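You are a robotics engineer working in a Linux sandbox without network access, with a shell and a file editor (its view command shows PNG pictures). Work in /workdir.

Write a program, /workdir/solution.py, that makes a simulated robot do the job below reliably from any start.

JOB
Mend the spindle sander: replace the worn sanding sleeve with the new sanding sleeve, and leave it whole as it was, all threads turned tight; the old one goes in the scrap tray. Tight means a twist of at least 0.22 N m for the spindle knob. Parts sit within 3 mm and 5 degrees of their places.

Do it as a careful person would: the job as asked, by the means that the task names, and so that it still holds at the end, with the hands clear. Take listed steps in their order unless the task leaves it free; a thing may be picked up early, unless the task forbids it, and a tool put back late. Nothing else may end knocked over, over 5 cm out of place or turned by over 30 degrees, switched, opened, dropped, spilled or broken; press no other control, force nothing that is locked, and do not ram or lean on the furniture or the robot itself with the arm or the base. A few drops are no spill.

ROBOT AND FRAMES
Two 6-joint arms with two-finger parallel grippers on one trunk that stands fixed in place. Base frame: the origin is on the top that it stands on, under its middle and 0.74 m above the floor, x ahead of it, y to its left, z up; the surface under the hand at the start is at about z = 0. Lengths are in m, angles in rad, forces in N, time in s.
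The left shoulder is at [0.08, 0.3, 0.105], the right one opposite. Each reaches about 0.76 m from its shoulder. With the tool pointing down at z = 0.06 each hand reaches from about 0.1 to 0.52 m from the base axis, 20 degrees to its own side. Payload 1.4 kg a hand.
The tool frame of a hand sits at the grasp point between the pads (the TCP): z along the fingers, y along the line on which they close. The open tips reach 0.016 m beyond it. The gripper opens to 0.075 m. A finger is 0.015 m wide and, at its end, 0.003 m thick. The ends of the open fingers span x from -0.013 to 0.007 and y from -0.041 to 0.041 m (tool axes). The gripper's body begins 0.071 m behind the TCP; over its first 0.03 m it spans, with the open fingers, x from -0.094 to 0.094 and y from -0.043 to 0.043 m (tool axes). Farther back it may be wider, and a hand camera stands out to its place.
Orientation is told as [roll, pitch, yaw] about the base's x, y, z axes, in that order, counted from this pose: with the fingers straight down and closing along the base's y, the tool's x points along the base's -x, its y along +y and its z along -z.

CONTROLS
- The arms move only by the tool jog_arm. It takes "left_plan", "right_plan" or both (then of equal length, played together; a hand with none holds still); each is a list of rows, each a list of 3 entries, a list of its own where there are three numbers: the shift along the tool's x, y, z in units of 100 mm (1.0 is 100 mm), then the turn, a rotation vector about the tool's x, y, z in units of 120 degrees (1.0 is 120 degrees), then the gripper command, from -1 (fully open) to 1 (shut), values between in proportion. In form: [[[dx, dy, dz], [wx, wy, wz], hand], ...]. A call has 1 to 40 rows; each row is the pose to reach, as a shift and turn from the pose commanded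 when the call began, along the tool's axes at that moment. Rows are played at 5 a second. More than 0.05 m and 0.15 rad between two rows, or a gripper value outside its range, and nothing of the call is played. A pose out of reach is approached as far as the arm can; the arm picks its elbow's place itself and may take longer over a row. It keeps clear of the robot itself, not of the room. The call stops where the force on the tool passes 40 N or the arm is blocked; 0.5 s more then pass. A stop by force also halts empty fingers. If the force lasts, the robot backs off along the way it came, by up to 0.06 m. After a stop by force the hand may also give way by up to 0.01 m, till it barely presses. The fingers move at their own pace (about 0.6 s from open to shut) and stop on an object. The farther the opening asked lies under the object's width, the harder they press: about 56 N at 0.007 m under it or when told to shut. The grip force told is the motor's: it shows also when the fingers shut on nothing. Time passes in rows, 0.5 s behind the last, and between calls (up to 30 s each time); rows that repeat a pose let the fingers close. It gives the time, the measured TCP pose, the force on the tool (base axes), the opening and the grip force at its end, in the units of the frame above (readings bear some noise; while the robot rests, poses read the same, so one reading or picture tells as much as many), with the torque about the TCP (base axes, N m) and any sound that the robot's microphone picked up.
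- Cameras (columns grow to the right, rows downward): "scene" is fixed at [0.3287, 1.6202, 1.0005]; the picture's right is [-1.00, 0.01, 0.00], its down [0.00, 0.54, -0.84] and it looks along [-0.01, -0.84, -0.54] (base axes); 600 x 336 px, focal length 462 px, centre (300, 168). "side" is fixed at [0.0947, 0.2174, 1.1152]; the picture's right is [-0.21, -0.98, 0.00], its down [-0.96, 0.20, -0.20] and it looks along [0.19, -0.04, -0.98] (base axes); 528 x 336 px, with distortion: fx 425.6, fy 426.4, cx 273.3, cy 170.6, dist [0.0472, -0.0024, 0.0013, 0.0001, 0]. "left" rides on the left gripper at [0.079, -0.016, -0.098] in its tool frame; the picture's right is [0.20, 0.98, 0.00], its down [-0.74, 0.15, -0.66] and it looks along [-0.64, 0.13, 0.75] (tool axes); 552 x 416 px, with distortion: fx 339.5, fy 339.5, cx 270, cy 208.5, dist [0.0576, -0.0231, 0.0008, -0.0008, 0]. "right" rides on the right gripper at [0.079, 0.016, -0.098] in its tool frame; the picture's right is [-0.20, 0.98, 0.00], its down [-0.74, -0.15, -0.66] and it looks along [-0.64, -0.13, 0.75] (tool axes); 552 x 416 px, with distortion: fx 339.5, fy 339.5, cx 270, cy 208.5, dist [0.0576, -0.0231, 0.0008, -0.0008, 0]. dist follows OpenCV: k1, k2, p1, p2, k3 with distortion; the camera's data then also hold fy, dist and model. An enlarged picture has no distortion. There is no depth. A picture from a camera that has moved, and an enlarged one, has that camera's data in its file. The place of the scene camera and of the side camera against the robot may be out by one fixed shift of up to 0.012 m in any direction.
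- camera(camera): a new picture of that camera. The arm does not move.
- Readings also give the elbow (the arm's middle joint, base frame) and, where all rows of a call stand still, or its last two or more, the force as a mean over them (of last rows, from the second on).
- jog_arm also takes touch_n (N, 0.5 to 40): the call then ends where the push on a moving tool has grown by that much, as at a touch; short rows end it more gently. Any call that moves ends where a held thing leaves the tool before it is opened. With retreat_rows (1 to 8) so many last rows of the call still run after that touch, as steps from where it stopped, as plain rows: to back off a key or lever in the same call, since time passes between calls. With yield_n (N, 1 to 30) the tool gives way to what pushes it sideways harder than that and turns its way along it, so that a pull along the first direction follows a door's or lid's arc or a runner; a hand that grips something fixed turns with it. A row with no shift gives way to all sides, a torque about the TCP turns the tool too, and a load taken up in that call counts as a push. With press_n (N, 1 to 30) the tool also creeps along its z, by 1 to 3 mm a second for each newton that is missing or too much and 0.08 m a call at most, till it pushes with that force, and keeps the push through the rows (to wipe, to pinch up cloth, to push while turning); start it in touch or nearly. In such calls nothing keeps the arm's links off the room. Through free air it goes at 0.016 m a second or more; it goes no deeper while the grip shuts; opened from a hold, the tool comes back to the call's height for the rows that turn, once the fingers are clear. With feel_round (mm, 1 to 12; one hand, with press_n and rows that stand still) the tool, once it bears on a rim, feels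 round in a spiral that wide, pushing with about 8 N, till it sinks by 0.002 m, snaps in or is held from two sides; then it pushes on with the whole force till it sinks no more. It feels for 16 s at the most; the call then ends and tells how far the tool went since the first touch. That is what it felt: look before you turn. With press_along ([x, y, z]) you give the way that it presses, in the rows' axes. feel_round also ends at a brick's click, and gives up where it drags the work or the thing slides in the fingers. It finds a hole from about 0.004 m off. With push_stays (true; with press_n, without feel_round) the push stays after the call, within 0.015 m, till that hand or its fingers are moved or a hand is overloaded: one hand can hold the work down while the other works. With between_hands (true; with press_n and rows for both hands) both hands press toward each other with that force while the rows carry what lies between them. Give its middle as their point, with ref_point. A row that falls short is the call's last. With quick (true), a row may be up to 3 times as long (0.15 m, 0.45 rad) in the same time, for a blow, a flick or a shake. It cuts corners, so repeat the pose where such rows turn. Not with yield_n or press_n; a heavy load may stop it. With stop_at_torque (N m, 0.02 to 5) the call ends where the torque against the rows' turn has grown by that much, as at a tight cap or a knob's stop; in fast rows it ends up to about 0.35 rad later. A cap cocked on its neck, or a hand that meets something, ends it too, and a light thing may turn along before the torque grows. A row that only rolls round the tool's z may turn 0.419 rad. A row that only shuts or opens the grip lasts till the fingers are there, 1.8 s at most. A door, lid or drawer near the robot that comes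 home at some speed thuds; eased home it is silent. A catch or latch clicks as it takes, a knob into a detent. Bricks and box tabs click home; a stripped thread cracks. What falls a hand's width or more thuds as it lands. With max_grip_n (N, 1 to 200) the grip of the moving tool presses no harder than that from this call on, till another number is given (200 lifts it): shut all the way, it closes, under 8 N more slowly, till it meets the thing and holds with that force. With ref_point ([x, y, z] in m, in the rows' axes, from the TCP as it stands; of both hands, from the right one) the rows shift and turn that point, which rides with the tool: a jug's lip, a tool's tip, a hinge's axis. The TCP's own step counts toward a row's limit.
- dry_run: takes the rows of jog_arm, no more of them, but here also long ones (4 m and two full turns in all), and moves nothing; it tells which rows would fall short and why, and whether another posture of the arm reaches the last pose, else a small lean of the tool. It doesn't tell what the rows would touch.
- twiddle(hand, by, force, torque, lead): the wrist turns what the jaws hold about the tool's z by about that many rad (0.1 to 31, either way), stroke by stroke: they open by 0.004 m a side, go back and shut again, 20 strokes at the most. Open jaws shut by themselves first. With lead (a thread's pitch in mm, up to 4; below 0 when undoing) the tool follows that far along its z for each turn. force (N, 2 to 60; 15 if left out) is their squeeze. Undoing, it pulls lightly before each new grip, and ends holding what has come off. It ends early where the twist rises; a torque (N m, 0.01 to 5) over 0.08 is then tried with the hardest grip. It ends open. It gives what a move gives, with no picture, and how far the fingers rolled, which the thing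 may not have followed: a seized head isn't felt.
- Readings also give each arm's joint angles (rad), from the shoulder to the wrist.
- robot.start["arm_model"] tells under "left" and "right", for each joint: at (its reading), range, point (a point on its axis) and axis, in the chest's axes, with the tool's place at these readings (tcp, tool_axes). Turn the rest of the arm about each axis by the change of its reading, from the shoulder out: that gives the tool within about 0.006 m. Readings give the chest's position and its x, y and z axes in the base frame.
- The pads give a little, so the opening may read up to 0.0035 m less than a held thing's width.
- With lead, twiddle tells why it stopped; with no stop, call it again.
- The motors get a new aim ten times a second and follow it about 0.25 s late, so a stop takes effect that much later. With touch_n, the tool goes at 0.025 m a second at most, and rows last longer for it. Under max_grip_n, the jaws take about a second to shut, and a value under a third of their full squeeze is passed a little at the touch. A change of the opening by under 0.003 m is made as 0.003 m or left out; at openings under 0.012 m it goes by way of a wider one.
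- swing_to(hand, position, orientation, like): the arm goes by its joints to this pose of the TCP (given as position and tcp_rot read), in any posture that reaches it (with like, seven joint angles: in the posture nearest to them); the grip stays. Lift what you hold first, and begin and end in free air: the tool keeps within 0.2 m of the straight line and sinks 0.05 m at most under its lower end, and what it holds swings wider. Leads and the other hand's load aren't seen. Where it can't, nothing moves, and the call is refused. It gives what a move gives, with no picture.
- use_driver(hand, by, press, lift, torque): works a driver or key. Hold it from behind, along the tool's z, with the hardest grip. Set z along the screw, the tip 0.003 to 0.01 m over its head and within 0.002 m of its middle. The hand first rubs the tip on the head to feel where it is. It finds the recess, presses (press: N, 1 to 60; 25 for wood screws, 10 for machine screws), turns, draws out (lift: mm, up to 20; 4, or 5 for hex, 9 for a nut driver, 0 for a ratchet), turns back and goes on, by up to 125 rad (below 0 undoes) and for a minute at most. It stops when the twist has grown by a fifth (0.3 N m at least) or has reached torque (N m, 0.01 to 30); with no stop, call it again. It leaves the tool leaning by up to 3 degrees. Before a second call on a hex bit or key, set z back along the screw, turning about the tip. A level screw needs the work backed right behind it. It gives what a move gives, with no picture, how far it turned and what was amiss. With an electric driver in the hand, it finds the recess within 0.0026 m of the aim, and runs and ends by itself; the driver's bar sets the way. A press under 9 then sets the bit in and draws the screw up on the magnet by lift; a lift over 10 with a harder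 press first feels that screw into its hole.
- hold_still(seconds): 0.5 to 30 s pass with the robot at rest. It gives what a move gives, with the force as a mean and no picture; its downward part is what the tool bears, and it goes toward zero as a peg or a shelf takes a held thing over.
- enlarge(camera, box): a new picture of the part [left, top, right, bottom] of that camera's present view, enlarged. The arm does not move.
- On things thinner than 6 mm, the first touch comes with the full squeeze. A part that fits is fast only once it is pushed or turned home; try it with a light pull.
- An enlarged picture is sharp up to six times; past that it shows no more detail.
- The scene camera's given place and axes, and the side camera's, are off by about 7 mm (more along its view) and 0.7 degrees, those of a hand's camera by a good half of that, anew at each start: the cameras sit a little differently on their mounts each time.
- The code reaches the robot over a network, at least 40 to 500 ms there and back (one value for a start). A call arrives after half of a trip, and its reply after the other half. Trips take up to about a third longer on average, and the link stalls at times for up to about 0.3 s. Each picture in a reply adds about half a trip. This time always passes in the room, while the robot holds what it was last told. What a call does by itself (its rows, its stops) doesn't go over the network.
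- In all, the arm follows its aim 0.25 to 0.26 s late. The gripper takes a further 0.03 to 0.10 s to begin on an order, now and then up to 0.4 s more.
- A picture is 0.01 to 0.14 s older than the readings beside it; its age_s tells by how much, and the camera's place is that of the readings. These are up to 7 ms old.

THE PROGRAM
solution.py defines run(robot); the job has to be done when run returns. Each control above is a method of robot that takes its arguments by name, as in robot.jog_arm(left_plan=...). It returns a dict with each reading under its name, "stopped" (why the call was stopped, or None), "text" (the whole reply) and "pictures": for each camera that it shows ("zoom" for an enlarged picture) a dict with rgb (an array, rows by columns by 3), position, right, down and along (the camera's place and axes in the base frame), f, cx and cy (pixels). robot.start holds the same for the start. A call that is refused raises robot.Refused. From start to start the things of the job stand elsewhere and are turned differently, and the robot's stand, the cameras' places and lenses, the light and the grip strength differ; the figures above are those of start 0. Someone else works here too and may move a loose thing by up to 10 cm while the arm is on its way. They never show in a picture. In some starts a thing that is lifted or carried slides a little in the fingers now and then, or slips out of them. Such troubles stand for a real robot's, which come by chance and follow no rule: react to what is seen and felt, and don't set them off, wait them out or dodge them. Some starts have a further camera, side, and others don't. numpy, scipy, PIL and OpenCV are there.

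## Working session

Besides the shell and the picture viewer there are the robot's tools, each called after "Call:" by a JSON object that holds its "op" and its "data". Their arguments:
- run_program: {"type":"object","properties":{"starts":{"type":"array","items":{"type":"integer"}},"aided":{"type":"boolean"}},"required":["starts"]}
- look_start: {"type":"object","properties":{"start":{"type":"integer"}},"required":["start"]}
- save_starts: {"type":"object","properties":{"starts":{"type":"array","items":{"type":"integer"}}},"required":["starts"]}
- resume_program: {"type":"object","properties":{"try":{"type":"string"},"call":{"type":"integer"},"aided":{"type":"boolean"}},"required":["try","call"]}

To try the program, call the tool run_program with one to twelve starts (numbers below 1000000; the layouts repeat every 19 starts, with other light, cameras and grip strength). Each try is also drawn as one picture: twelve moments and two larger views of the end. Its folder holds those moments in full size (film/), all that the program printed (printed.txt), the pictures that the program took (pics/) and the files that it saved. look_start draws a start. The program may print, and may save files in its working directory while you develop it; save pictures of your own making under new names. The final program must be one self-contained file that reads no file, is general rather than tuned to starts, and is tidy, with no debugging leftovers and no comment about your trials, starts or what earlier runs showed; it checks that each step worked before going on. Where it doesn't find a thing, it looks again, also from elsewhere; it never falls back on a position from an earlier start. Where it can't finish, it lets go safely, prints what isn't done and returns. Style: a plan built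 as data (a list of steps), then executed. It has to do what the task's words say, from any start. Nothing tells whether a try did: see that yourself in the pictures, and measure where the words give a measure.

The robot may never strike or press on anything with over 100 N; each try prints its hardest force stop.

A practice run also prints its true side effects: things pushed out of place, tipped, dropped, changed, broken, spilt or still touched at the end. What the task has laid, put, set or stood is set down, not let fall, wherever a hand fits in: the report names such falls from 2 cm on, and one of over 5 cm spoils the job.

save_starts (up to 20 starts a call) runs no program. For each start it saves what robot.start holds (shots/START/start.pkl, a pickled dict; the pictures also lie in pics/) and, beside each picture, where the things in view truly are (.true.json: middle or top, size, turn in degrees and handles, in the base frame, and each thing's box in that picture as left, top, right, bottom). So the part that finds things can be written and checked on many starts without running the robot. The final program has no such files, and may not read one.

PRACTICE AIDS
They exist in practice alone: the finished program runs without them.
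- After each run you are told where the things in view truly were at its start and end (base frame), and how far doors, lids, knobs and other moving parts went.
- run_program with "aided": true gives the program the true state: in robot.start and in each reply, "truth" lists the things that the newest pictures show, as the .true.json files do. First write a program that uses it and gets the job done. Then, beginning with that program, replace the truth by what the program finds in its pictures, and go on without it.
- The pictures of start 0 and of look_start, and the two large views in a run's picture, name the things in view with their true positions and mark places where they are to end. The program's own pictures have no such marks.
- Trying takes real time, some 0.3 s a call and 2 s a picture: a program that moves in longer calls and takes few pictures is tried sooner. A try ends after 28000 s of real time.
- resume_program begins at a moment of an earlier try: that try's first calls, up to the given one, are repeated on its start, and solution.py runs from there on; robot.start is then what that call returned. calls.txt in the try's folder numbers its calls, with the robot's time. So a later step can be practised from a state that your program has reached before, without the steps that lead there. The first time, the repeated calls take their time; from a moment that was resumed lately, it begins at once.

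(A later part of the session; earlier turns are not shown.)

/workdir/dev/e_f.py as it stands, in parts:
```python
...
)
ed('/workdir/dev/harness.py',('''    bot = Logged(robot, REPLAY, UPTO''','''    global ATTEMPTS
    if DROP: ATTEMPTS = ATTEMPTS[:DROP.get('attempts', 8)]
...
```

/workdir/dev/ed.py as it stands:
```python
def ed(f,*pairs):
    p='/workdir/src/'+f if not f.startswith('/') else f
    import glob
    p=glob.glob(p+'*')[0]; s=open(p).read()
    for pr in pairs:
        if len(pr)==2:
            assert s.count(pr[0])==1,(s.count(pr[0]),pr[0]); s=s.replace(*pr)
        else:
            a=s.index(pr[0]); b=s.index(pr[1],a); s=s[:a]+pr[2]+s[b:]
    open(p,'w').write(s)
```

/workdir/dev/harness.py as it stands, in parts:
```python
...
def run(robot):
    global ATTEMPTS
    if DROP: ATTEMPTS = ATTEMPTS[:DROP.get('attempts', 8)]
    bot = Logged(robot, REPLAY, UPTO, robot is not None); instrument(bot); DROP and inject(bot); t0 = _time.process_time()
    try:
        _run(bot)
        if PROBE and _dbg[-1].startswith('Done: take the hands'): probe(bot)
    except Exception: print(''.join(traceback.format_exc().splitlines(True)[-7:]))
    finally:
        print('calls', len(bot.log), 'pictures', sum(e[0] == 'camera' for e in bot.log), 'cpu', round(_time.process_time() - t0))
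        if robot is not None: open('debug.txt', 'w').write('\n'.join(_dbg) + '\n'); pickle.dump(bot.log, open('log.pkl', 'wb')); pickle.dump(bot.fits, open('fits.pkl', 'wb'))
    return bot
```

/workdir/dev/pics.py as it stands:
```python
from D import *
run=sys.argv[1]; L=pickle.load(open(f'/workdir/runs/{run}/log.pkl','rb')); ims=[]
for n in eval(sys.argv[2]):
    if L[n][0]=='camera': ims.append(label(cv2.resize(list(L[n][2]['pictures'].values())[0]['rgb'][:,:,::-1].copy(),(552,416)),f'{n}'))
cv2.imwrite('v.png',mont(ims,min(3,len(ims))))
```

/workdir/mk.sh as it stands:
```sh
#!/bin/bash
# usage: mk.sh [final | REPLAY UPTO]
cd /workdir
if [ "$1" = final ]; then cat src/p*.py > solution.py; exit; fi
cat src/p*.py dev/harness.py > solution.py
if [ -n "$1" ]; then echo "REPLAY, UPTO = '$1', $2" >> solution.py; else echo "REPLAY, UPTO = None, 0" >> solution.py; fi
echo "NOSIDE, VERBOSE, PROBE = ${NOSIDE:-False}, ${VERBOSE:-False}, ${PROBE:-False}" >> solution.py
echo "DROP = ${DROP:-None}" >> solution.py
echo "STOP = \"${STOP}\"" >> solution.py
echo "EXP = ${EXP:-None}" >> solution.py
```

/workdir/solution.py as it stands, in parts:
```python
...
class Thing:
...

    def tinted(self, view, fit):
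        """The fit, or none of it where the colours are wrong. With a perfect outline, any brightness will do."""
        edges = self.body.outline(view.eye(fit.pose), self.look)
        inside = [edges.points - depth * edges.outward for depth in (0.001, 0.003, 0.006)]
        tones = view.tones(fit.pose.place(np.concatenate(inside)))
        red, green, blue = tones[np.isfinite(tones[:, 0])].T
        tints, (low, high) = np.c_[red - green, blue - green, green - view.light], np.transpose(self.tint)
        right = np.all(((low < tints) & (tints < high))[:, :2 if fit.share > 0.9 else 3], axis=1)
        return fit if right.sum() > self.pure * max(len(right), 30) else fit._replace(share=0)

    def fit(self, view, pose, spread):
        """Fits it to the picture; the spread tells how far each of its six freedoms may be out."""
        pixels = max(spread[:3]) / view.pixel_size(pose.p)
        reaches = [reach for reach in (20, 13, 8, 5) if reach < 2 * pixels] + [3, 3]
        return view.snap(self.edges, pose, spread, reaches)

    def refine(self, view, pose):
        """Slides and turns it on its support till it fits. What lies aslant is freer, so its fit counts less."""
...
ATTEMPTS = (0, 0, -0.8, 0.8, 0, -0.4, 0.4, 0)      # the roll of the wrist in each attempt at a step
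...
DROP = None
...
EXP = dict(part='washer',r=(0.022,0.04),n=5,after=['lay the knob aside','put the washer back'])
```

```bash
cd /workdir/dev; python - <<'EOF'
from ed import ed
ed('p3',('''    def tinted(self, view, fit):
        """On its edge''','''    def fit(self, view, pose, spread):
        """A fit that rests on few edges counts less, as a sleeve's rim is nearly of its size."""
        fit = super().fit(view, pose, spread)
        return fit._replace(share=fit.share * min(fit.count / 45, 1))

    def tinted(self, view, fit):
        """On its edge'''))
ed('/workdir/dev/harness.py',("if DROP: ATTEMPTS = ATTEMPTS[:DROP.get('attempts', 8)]","if DROP: ATTEMPTS = ATTEMPTS[:DROP.get('attempts', 8)]\n    if EXP: ATTEMPTS = ATTEMPTS[:EXP.get('attempts', 5)]"))
EOF
cd ..; rm -rf runs/031_*/log.pkl runs/035_*/log.pkl runs/039_*/log.pkl; df -h . | tail -1; EXP="dict(part='washer',r=(0.036,0.048),n=5,after=['lay the knob aside','put the washer back'])" ./mk.sh; python -m py_compile solution.py
```

```text
/dev/vda        252G   12G   70G  15% /
```

Call:
{"op": "run_program", "data": {"starts": [2001,2007,2003,2006], "aided": true}}

```text
start 2001: the program ran to its end; ended at 2119 s after 685 calls; force stops 0; side effects: none; picture: runs/044_start2001/film.png
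truly, at the start (base frame, m): new sanding sleeve middle [0.283, -0.355, 0.025], turned -75.0 degrees; spindle washer middle [0.27, -0.135, 0.061], turned -90.0 degrees; spindle knob middle [0.27, -0.135, 0.077], turned -90.0 degrees; worn sanding sleeve middle [0.27, -0.135, 0.033], turned -90.0 degrees; scrap tray top [0.214, 0.207, 0.004], turned -77.0 degrees; wide sanding sleeve middle [0.36, -0.475, 0.025], turned -90.0 degrees; scrap tray middle [0.214, 0.207, 0.02], turned -77.0 degrees; spindle sander leaflet middle [0.687, -0.256, 0.133], turned -89.0 degrees; maple shelf bracket middle [0.698, 0.283, 0.01], turned -82.0 degrees; cherry shelf bracket middle [0.694, -0.565, 0.01], turned -104.0 degrees
truly, at the end (base frame, m): sanding drum middle [0.271, -0.136, 0.033], turned -90.0 degrees; new sanding sleeve middle [0.283, -0.355, 0.025], turned -75.0 degrees; spindle washer middle [0.287, -0.159, 0.037], turned 21.0 degrees; spindle knob middle [0.304, -0.236, 0.028], turned -33.0 degrees; worn sanding sleeve middle [0.27, -0.135, 0.033], turned -89.0 degrees; scrap tray top [0.214, 0.207, 0.004], turned -77.0 degrees; scrap tray middle [0.214, 0.207, 0.02], turned -77.0 degrees; wide sanding sleeve middle [0.36, -0.475, 0.025], turned -90.0 degrees
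EXP r 47 b 171 call 196 -> (-50,11) z 16 tilt 0 found after 9 calls
EXP r 47 b 106 call 259 -> (-10,46) z 16 tilt 0 found after 12 calls
EXP r 45 b 143 call 328 -> (-15,15) z 33 tilt 90 found after 12 calls
EXP r 43 b -51 call 437 -> (17,-24) z 37 tilt 76 found after 35 calls
x: the washer is not where it should be
x: the washer is nowhere to be seen
x: the washer is not where it should be
x: the washer is nowhere to be seen
Not done: x; x; lay the washer aside; put the worn sleeve in the scrap tray; put the new sleeve on the drum; put the washer back; x; x; x; x; x
calls 686 pictures 145 cpu 1409

start 2007: the program ran to its end; ended at 2206 s after 574 calls; force stops 0; side effects: none; picture: runs/044_start2007/film.png
truly, at the start (base frame, m): new sanding sleeve middle [0.43, -0.135, 0.025], turned -46.0 degrees; spindle washer middle [0.286, -0.187, 0.061], turned -45.0 degrees; spindle knob middle [0.286, -0.187, 0.077], turned -45.0 degrees; worn sanding sleeve middle [0.286, -0.187, 0.033], turned -45.0 degrees; scrap tray top [0.245, 0.064, 0.004], turned -77.0 degrees; maple shelf bracket middle [0.294, 0.41, 0.01], turned -37.0 degrees; wide sanding sleeve middle [0.59, -0.364, 0.025], turned -45.0 degrees; scrap tray middle [0.245, 0.064, 0.02], turned -77.0 degrees; spindle sander leaflet middle [0.548, 0.155, 0.133], turned -50.0 degrees
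truly, at the end (base frame, m): sanding drum middle [0.286, -0.187, 0.033], turned -43.0 degrees; new sanding sleeve middle [0.43, -0.135, 0.025], turned -46.0 degrees; spindle washer middle [0.3, -0.204, 0.033], turned -144.0 degrees; spindle knob middle [0.335, -0.282, 0.028], turned -44.0 degrees; worn sanding sleeve middle [0.285, -0.186, 0.033], turned -42.0 degrees; scrap tray top [0.245, 0.064, 0.004], turned -77.0 degrees; maple shelf bracket middle [0.294, 0.41, 0.01], turned -37.0 degrees; scrap tray middle [0.245, 0.064, 0.02], turned -77.0 degrees; spindle sander leaflet middle [0.56, 0.138, 0.133], turned -49.0 degrees
EXP r 43 b -110 call 193 -> (-18,-19) z 37 tilt 82 found after 9 calls
x: the washer is nowhere to be seen
EXP r 38 b -49 call 261 -> (17,-19) z 37 tilt 83 found after 98 calls
x: something is in the way of the washer
x: the washer is nowhere to be seen
x: the washer is nowhere to be seen
Not done: x; x; x; x; lay the washer aside; put the worn sleeve in the scrap tray; put the new sleeve on the drum; put the washer back; x; x; x; x; x
calls 575 pictures 133 cpu 1535

start 2003: the program ran to its end; ended at 2722 s after 601 calls; force stops 0; side effects: none; picture: runs/044_start2003/film.png
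truly, at the start (base frame, m): new sanding sleeve middle [0.231, -0.229, 0.025], turned 23.0 degrees; spindle washer middle [0.27, -0.035, 0.061], turned -90.0 degrees; spindle knob middle [0.27, -0.035, 0.077], turned -90.0 degrees; worn sanding sleeve middle [0.27, -0.035, 0.033], turned -90.0 degrees; scrap tray top [0.368, 0.218, 0.004], turned -84.0 degrees; wide sanding sleeve middle [0.36, -0.375, 0.025], turned -90.0 degrees; scrap tray middle [0.368, 0.218, 0.02], turned -84.0 degrees; maple shelf bracket middle [0.698, 0.383, 0.01], turned -82.0 degrees; cherry shelf bracket middle [0.694, -0.465, 0.01], turned -104.0 degrees; spindle sander leaflet middle [0.675, 0.019, 0.133], turned -86.0 degrees
truly, at the end (base frame, m): sanding drum middle [0.27, -0.035, 0.033], turned -90.0 degrees; new sanding sleeve middle [0.231, -0.229, 0.025], turned 23.0 degrees; spindle washer middle [0.294, -0.045, 0.037], turned -79.0 degrees; spindle knob middle [0.303, -0.137, 0.028], turned 170.0 degrees; worn sanding sleeve middle [0.269, -0.035, 0.033], turned -90.0 degrees; scrap tray top [0.368, 0.218, 0.004], turned -84.0 degrees; wide sanding sleeve middle [0.36, -0.375, 0.025], turned -90.0 degrees; scrap tray middle [0.368, 0.218, 0.02], turned -84.0 degrees
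      SOUND 186 heard: thud
EXP r 48 b -38 call 186 -> (41,-24) z 16 tilt 0 found after 9 calls
x: the washer is nowhere to be seen
x: the washer is nowhere to be seen
x: the washer is nowhere to be seen
x: the washer is nowhere to be seen
Not done: x; x; x; x; lay the washer aside; put the worn sleeve in the scrap tray; put the new sleeve on the drum; put the washer back; x; x; x; x; x
calls 602 pictures 161 cpu 2113

start 2006: the program ran to its end; ended at 1510 s after 987 calls; force stops 1, the hardest at 40 N; side effects: ss washer is still touched; ss sleeve is still touched; picture: runs/044_start2006/film.png
truly, at the start (base frame, m): new sanding sleeve middle [0.178, -0.059, 0.025], turned 95.0 degrees; spindle washer middle [0.27, 0.165, 0.061], turned -90.0 degrees; spindle knob middle [0.27, 0.165, 0.077], turned -90.0 degrees; worn sanding sleeve middle [0.27, 0.165, 0.033], turned -90.0 degrees; scrap tray top [0.421, 0.449, 0.004], turned -82.0 degrees; wide sanding sleeve middle [0.36, -0.175, 0.025], turned -90.0 degrees; scrap tray middle [0.421, 0.449, 0.02], turned -82.0 degrees; spindle sander leaflet middle [0.638, 0.266, 0.133], turned -91.0 degrees; cherry shelf bracket middle [0.694, -0.265, 0.01], turned -104.0 degrees; maple shelf bracket middle [0.698, 0.583, 0.01], turned -82.0 degrees
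truly, at the end (base frame, m): sanding drum middle [0.271, 0.165, 0.033], turned -95.0 degrees; new sanding sleeve middle [0.272, 0.165, 0.033], turned 144.0 degrees; spindle washer middle [0.301, 0.264, 0.064], turned 0.0 degrees; spindle knob middle [0.238, 0.064, 0.028], turned 165.0 degrees; worn sanding sleeve middle [0.418, 0.449, 0.029], turned -48.0 degrees; scrap tray top [0.421, 0.449, 0.004], turned -82.0 degrees; scrap tray middle [0.421, 0.449, 0.02], turned -82.0 degrees; wide sanding sleeve middle [0.36, -0.175, 0.025], turned -90.0 degrees; spindle sander leaflet middle [0.638, 0.266, 0.133], turned -91.0 degrees; pull backplate middle [0.309, -0.75, 0.026], turned -90.0 degrees; hardware board middle [0.335, -0.75, 0.014], turned -90.0 degrees
EXP r 47 b 97 call 187 -> (-9,46) z 16 tilt 0 found after 9 calls
EXP r 47 b 31 call 248 -> (40,24) z 16 tilt 0 found after 9 calls
EXP r 45 b 69 call 308 -> (18,40) z 16 tilt 0 found after 9 calls
EXP r 43 b -126 call 370 -> (-16,-25) z 36 tilt 73 found after 9 calls
x: the washer is stuck
EXP r 44 b -122 call 516 -> (-15,-16) z 33 tilt 90 found after 19 calls
EXP r 47 b 173 call 782 -> (-45,4) z 16 tilt 0 found after 10 calls
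EXP r 37 b 166 call 848 -> (-103,30) z 2 tilt 180 found after 9 calls
EXP r 41 b -171 call 913 -> (-24,-8) z 37 tilt 97 found after 9 calls
x: stopped in row 2 (left hand): the force on the tool passed its limit at 40 N (the readings are from after the stop); the commanded pose is now the measured one
x: something is in the way of the washer
x: something is in the way of the washer
x: something is in the way of the washer
let go: something is in the way of the washer
let go: something is in the way of the washer
let go: something is in the way of the washer
let go: something is in the way of the washer
let go: something is in the way of the washer
Not done: x; x; x
calls 988 pictures 136 cpu 220
```

```bash
cd /workdir; show(){ f=runs/044_start$1/debug.txt; awk -v a=$2 -v b=$3 '{ if (match($0,/\[[0-9]+\]/)) n=substr($0,RSTART+1,RLENGTH-2)+0; if (n>=a && n<=b) print }' $f | grep -v "sight\|settled\|spindle washer share 0\.[0-4]" | sed 's/washer //; s/ yaw.*truetilt/ tt/; s/ z \[.*//' | cut -c1-140; }; echo 2006; show 2006 370 440; echo ...; show 2006 913 945; echo 2007; show 2007 345 400
```

```text
2006
   [375] search share 0.66 n 57 at [256.9 137.5  35.7] tilt 73.9 err [-0.6 -0.3  0.3] tt 73
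EXP r 43 b -126 call 370 -> (-16,-25) z 36 tilt 73 found after 9 calls
   [380] plan washer: none
   [385] plan right grip [ 5.1  0.  14. ] tilt 23 from [256.7 137.3  36.4] roll -0.35 to [304.2  60.8  14. ] roll -1.75
   [397] lower left -1.0 lag [-0.   0.7  1.7] miss [-0.3  0.   1. ]
   [400] closed right on 0.0451
x: the is stuck
   [413] search share 0.16 n 18 at [228.6 106.5  14.2] tilt 0.1 err [-28.5 -28.9 -19.7] tt 74
   [418] plan washer: none
   [423] plan right grip [ 5.1  0.  14. ] tilt 23 from [258.2 137.4  35.5] roll -0.34 to [304.2  60.8  14. ] roll -1.74
   [435] lower left -1.0 lag [-0.8  0.3  1.7] miss [0.5 0.4 1. ]
   [438] closed right on 0.0451
...
   [918] search share 0.76 n 83 at [250.2 154.4  36.5] tilt 82.7 err [-0.2  0.7 -0.3] tt 97
EXP r 41 b -171 call 913 -> (-24,-8) z 37 tilt 97 found after 9 calls
   [924] plan washer: none
   [926] plan left grip [ 8.4  0.  11.9] tilt 40 from [249.8 154.6  36.9] roll 0.84 to [306.5 260.8  14. ] roll -1.64
   [937] lower left 0.7 lag [0.4 0.4 1. ] miss [ 0.3  0.2 -0.7]
   [939] closed left on 0.0445
   [943] hold [-0.3  0.  15. ] share 0.96 n 57 at [306.9 258.   87.2] tilt 3.1 err [-0.6  0.3 -0.7] tt 175
      STOP 945 stopped in row 2 (left hand): the force on the tool passed its limit at 40 N (the readings are from after the stop); the comm
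x: stopped in row 2 (left hand): the force on the tool passed its limit at 40 N (the readings are from after the stop); the commanded pose i
2007
   [346] search share 0.00 n 20 at [ 447.7 -364.5   -0.3] tilt 0.0 err [ 143.7 -148.5  -35.2] tt 83
   [349] search share 0.24 n 26 at [ 136.7 -610.4    6.2] tilt 13.9 err [-167.1 -394.8  -28.7] tt 83
x: the is nowhere to be seen
   [352] search share 0.30 n 30 at [ 316.1 -279.2   23.8] tilt 34.3 err [ 13.2 -63.  -11.5] tt 83
   [355] search share 0.80 n 75 at [ 302.8 -213.7   35.8] tilt 82.9 err [-0.1  0.6 -0.9] tt 83
EXP r 38 b -49 call 261 -> (17,-19) z 37 tilt 83 found after 98 calls
   [360] plan washer: none
   [364] plan washer: none
   [367] plan right grip [-6.  0.  2.] tilt 90 from [ 302.5 -214.3   35.8] roll 1.85 to [ 241.4 -103.8   31.6] roll -1.87
   [379] lower left -1.1 lag [ 0.3 -0.3  1. ] miss [0.2 0.4 1.1]
   [381] closed right on 0.0449
   [385] hold [-0.1 -0.1  5.7] share 0.87 n 57 at [ 243.2 -103.1  102.3] tilt 49.3 err [-0.6  0.8 -1.3] tt 49
   [388] lower left 35.1 lag [ 1.8 -1.5  9.2] miss [ -1.8   1.  -35.1]
x: something is in the way of the washer
   [398] lower left -0.6 lag [ 1.  -1.   0.8] miss [0.2 0.  0.6]
```

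```bash
cd /workdir/dev; python pics.py 044_start2006 "range(914,945)"; cp v.png v1.png; python pics.py 044_start2003 "range(245,275)"; cp v.png v2.png
```

```text
(no output)
```

View /workdir/dev/v1.png

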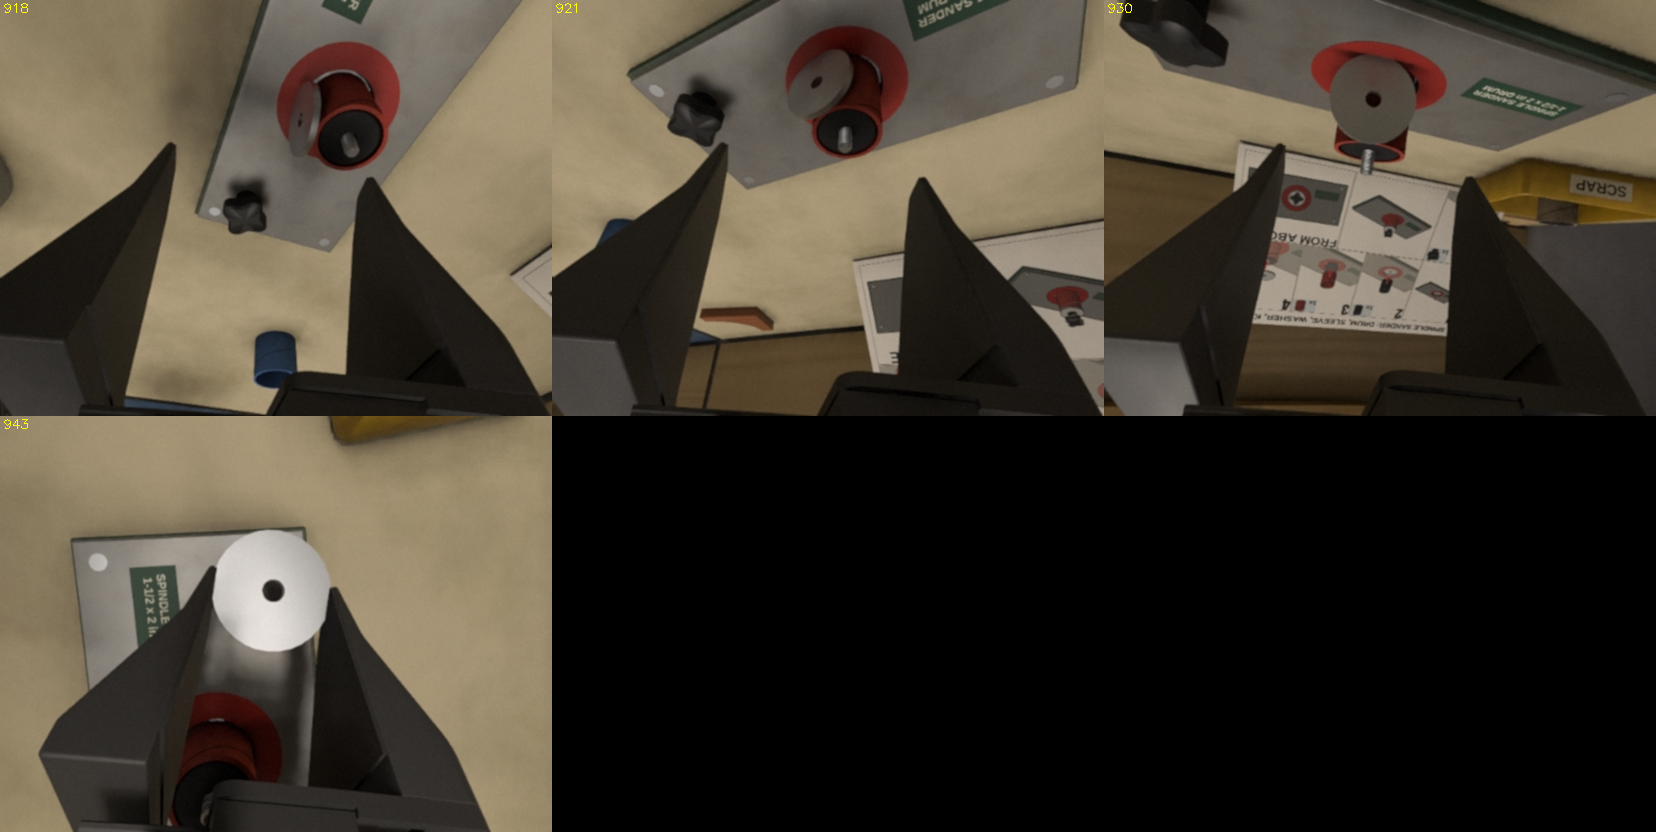

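View /workdir/dev/v2.png

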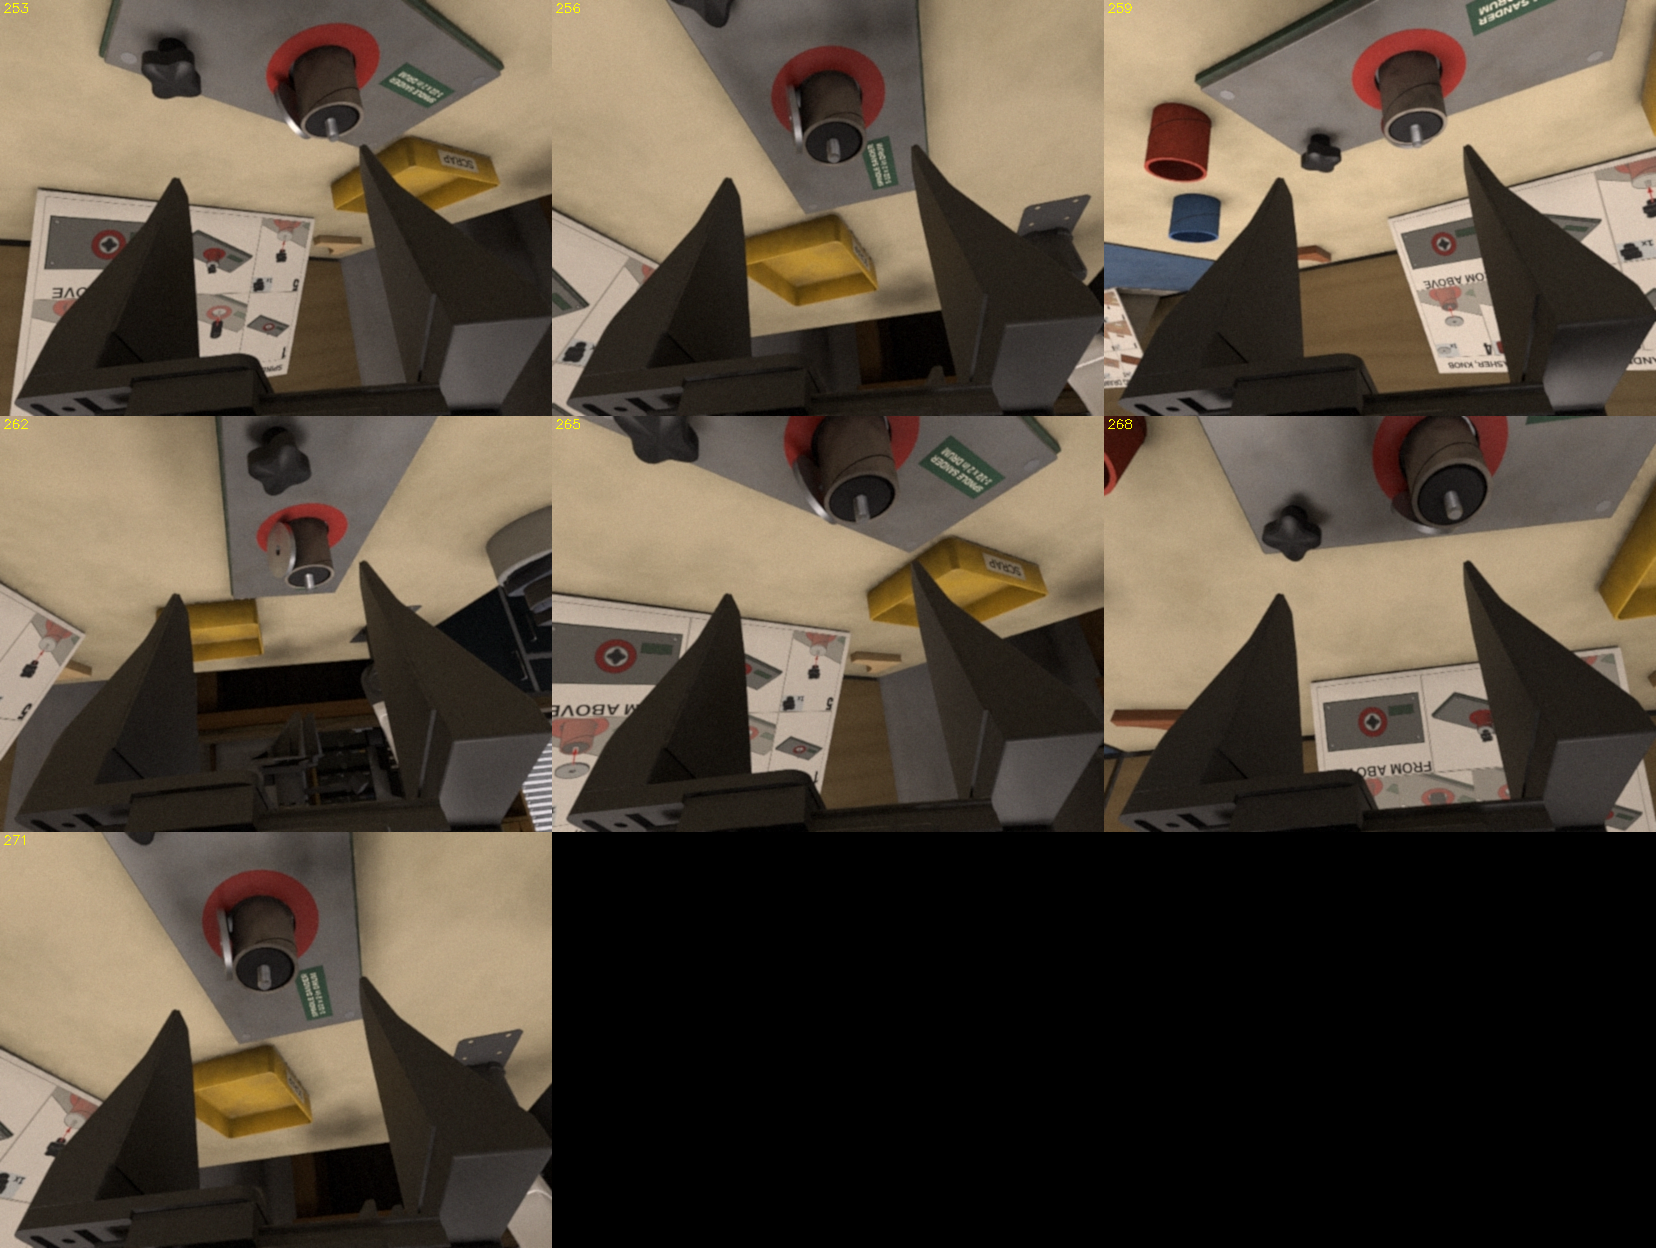

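```bash
cd /workdir; show(){ f=runs/044_start$1/debug.txt; awk -v a=$2 -v b=$3 '{ if (match($0,/\[[0-9]+\]/)) n=substr($0,RSTART+1,RLENGTH-2)+0; if (n>=a && n<=b) print }' $f | grep -v "sight\|settled\|spindle washer share 0\.[0-4]" | sed 's/washer //; s/ yaw.*truetilt/ tt/; s/ z \[.*//' | cut -c1-110; }; echo 2001; show 2001 437 500; echo 2007; show 2007 398 425
```

```text
2001
   [443] search share 0.15 n 19 at [ 313.7 -236.1   31.4] tilt 49.5 err [ 22.9 -76.7  -4.3] tt 76
   [446] search share 0.25 n 30 at [250.  -26.6  12.9] tilt 0.1 err [-40.1 131.4 -22. ] tt 76
   [449] search share 0.81 n 84 at [ 288.9 -157.    37.4] tilt 76.1 err [-0.  -0.7  1. ] tt 76
   [452] search share 0.14 n 20 at [ 290.  -163.8   30.7] tilt 51.0 err [ 0.6 -7.3 -5. ] tt 76
   [455] search share 0.12 n 22 at [ 322.4 -145.    37.3] tilt 79.3 err [30.3 12.3  0.7] tt 76
   [458] search share 0.22 n 26 at [ 315.7 -212.3   15.7] tilt 0.0 err [ 25.5 -54.4 -19.2] tt 76
   [462] search share 0.25 n 34 at [240.5 -20.8  14.3] tilt 0.2 err [-49.7 137.1 -20.6] tt 76
   [465] search share 0.63 n 56 at [ 310.5 -197.5   19.8] tilt 2.6 err [ 20.2 -39.6 -15.1] tt 76
   [468] search share 0.28 n 34 at [ 308.1 -196.1   31. ] tilt 47.3 err [ 18.8 -36.9  -4.6] tt 76
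   [471] search share 0.76 n 39 at [ 298.8 -210.    17.9] tilt 0.2 err [  8.7 -52.1 -17. ] tt 76
EXP r 43 b -51 call 437 -> (17,-24) z 37 tilt 76 found after 35 calls
   [474] plan right grip [ 0.  0. 13.] tilt 0 from [ 298.8 -210.    17.9] roll 1.04 to [ 272.1 -134.7   59. ] 
   [478] search share 0.17 n 19 at [ 312.3 -229.3   28.3] tilt 31.8 err [ 21.2 -71.9  -6.9] tt 76
x: the is not where it should be
   [483] search share 0.11 n 15 at [ 316.6 -232.8   14.1] tilt 0.0 err [ 26.4 -74.9 -20.8] tt 76
   [486] search share 0.32 n 23 at [ 292.4 -342.8    0.3] tilt 0.0 err [   2.2 -184.9  -34.6] tt 76
   [489] search share 0.29 n 28 at [ 312.7 -219.3   21.3] tilt 12.3 err [ 22.3 -61.8 -13.6] tt 76
   [492] search share 0.81 n 76 at [ 289.3 -153.8   34.2] tilt 74.2 err [ 0.3  2.5 -2.2] tt 76
   [495] search share 0.09 n 18 at [ 328.7 -154.2   14.9] tilt 0.0 err [ 38.5   3.8 -20. ] tt 76
   [498] search share 0.22 n 24 at [ 307.4 -179.4   23.6] tilt 29.6 err [ 16.2 -21.7 -11.6] tt 76
2007
   [398] lower left -0.6 lag [ 1.  -1.   0.8] miss [0.2 0.  0.6]
   [403] lower left 5.4 lag [2.  0.6 8.9] miss [-0.8 -0.7 -5.4]
   [411] search share 0.27 n 38 at [ 331.5 -228.2   35. ] tilt 66.7 err [ 28.8 -13.3   2.9] tt 90
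   [414] search share 0.24 n 36 at [ 332.  -240.6   30. ] tilt 49.0 err [ 29.6 -25.7  -1.6] tt 90
   [417] search share 0.21 n 30 at [ 228.2 -176.4   38.6] tilt 65.2 err [-73.2  35.7   6.5] tt 90
   [420] search share 0.30 n 32 at [ 338.3 -276.1   16.3] tilt 8.4 err [ 37.  -62.3 -14.6] tt 90
```

```bash
cd /workdir; ls; ls src dev; wc -l src/*; cat mk.sh
```

```text
__pycache__
dev
mk.sh
pics
runs
shots
solution.py
src
start0
dev:
D.py
F.py
P.py
S.py
_all.py
a.txt
b.txt
ba.pkl
ba.py
ba2.pkl
ba2.py
ba3.pkl
ba3.py
cal.py
cmd.py_
cmdtrack.py
col.pkl
colstat.py
crop.py
data
db.py
drops.py
dump.py
dump_views.py
e1.py
e10.py
e11.py
e12.py
e2.py
e3.py
e4.py
e5.py
e6.py
e7.py
e8.py
e9.py
e_a.py
e_b.py
e_c.py
e_d.py
e_e.py
e_f.py
e_g.py
e_h.py
ed.py
edge_views.pkl
final_036.py
final_041.py
fing.pkl
fing.py
fing2.py
fit_shape.py
harness.py
k.txt
kin.py
lay.py
lib0.py
lib1.py
lib2.py
lm.py
m_scene0.png
m_scene1.png
m_side0.png
m_side1.png
mont.py
off.py
ov.py
pics.py
pm.py
rd.py
rect.py
s.txt
src_v1
src_v2
src_v3
src_v4
st.py
t.py
t2.txt
t_aim.py
t_b2.py
t_br.py
t_cnt.py
t_cnt2.py
t_col.py
t_det.py
t_edge.py
t_edge2.py
t_edge3.py
t_false.py
t_h2.py
t_hand.py
t_hold.py
t_lean.py
t_palm.py
t_plan.py
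t_reach.py
t_sc.py
t_search.py
t_slip.py
t_spin.py
t_spin2.py
t_t2.py
t_t3.py
t_tint.py
t_tray.py
t_tray2.py
t_up.py
t_vp.py
t_x.py
t_zoom.py
tints.pkl
up.txt
v.png
v1.png
v2.png
v3.png
v_knob.png
v_sleeve.png
v_washer.png
views.pkl
vis.py
w.txt

src:
p1_geometry.py
p2_vision.py
p3_things.py
p4_arm.py
p5_job.py
p6_plan.py
  124 src/p1_geometry.py
  228 src/p2_vision.py
  253 src/p3_things.py
  283 src/p4_arm.py
  505 src/p5_job.py
   45 src/p6_plan.py
 1438 total
#!/bin/bash
# usage: mk.sh [final | REPLAY UPTO]
cd /workdir
if [ "$1" = final ]; then cat src/p*.py > solution.py; exit; fi
cat src/p*.py dev/harness.py > solution.py
if [ -n "$1" ]; then echo "REPLAY, UPTO = '$1', $2" >> solution.py; else echo "REPLAY, UPTO = None, 0" >> solution.py; fi
echo "NOSIDE, VERBOSE, PROBE = ${NOSIDE:-False}, ${VERBOSE:-False}, ${PROBE:-False}" >> solution.py
echo "DROP = ${DROP:-None}" >> solution.py
echo "STOP = \"${STOP}\"" >> solution.py
echo "EXP = ${EXP:-None}" >> solution.py
```

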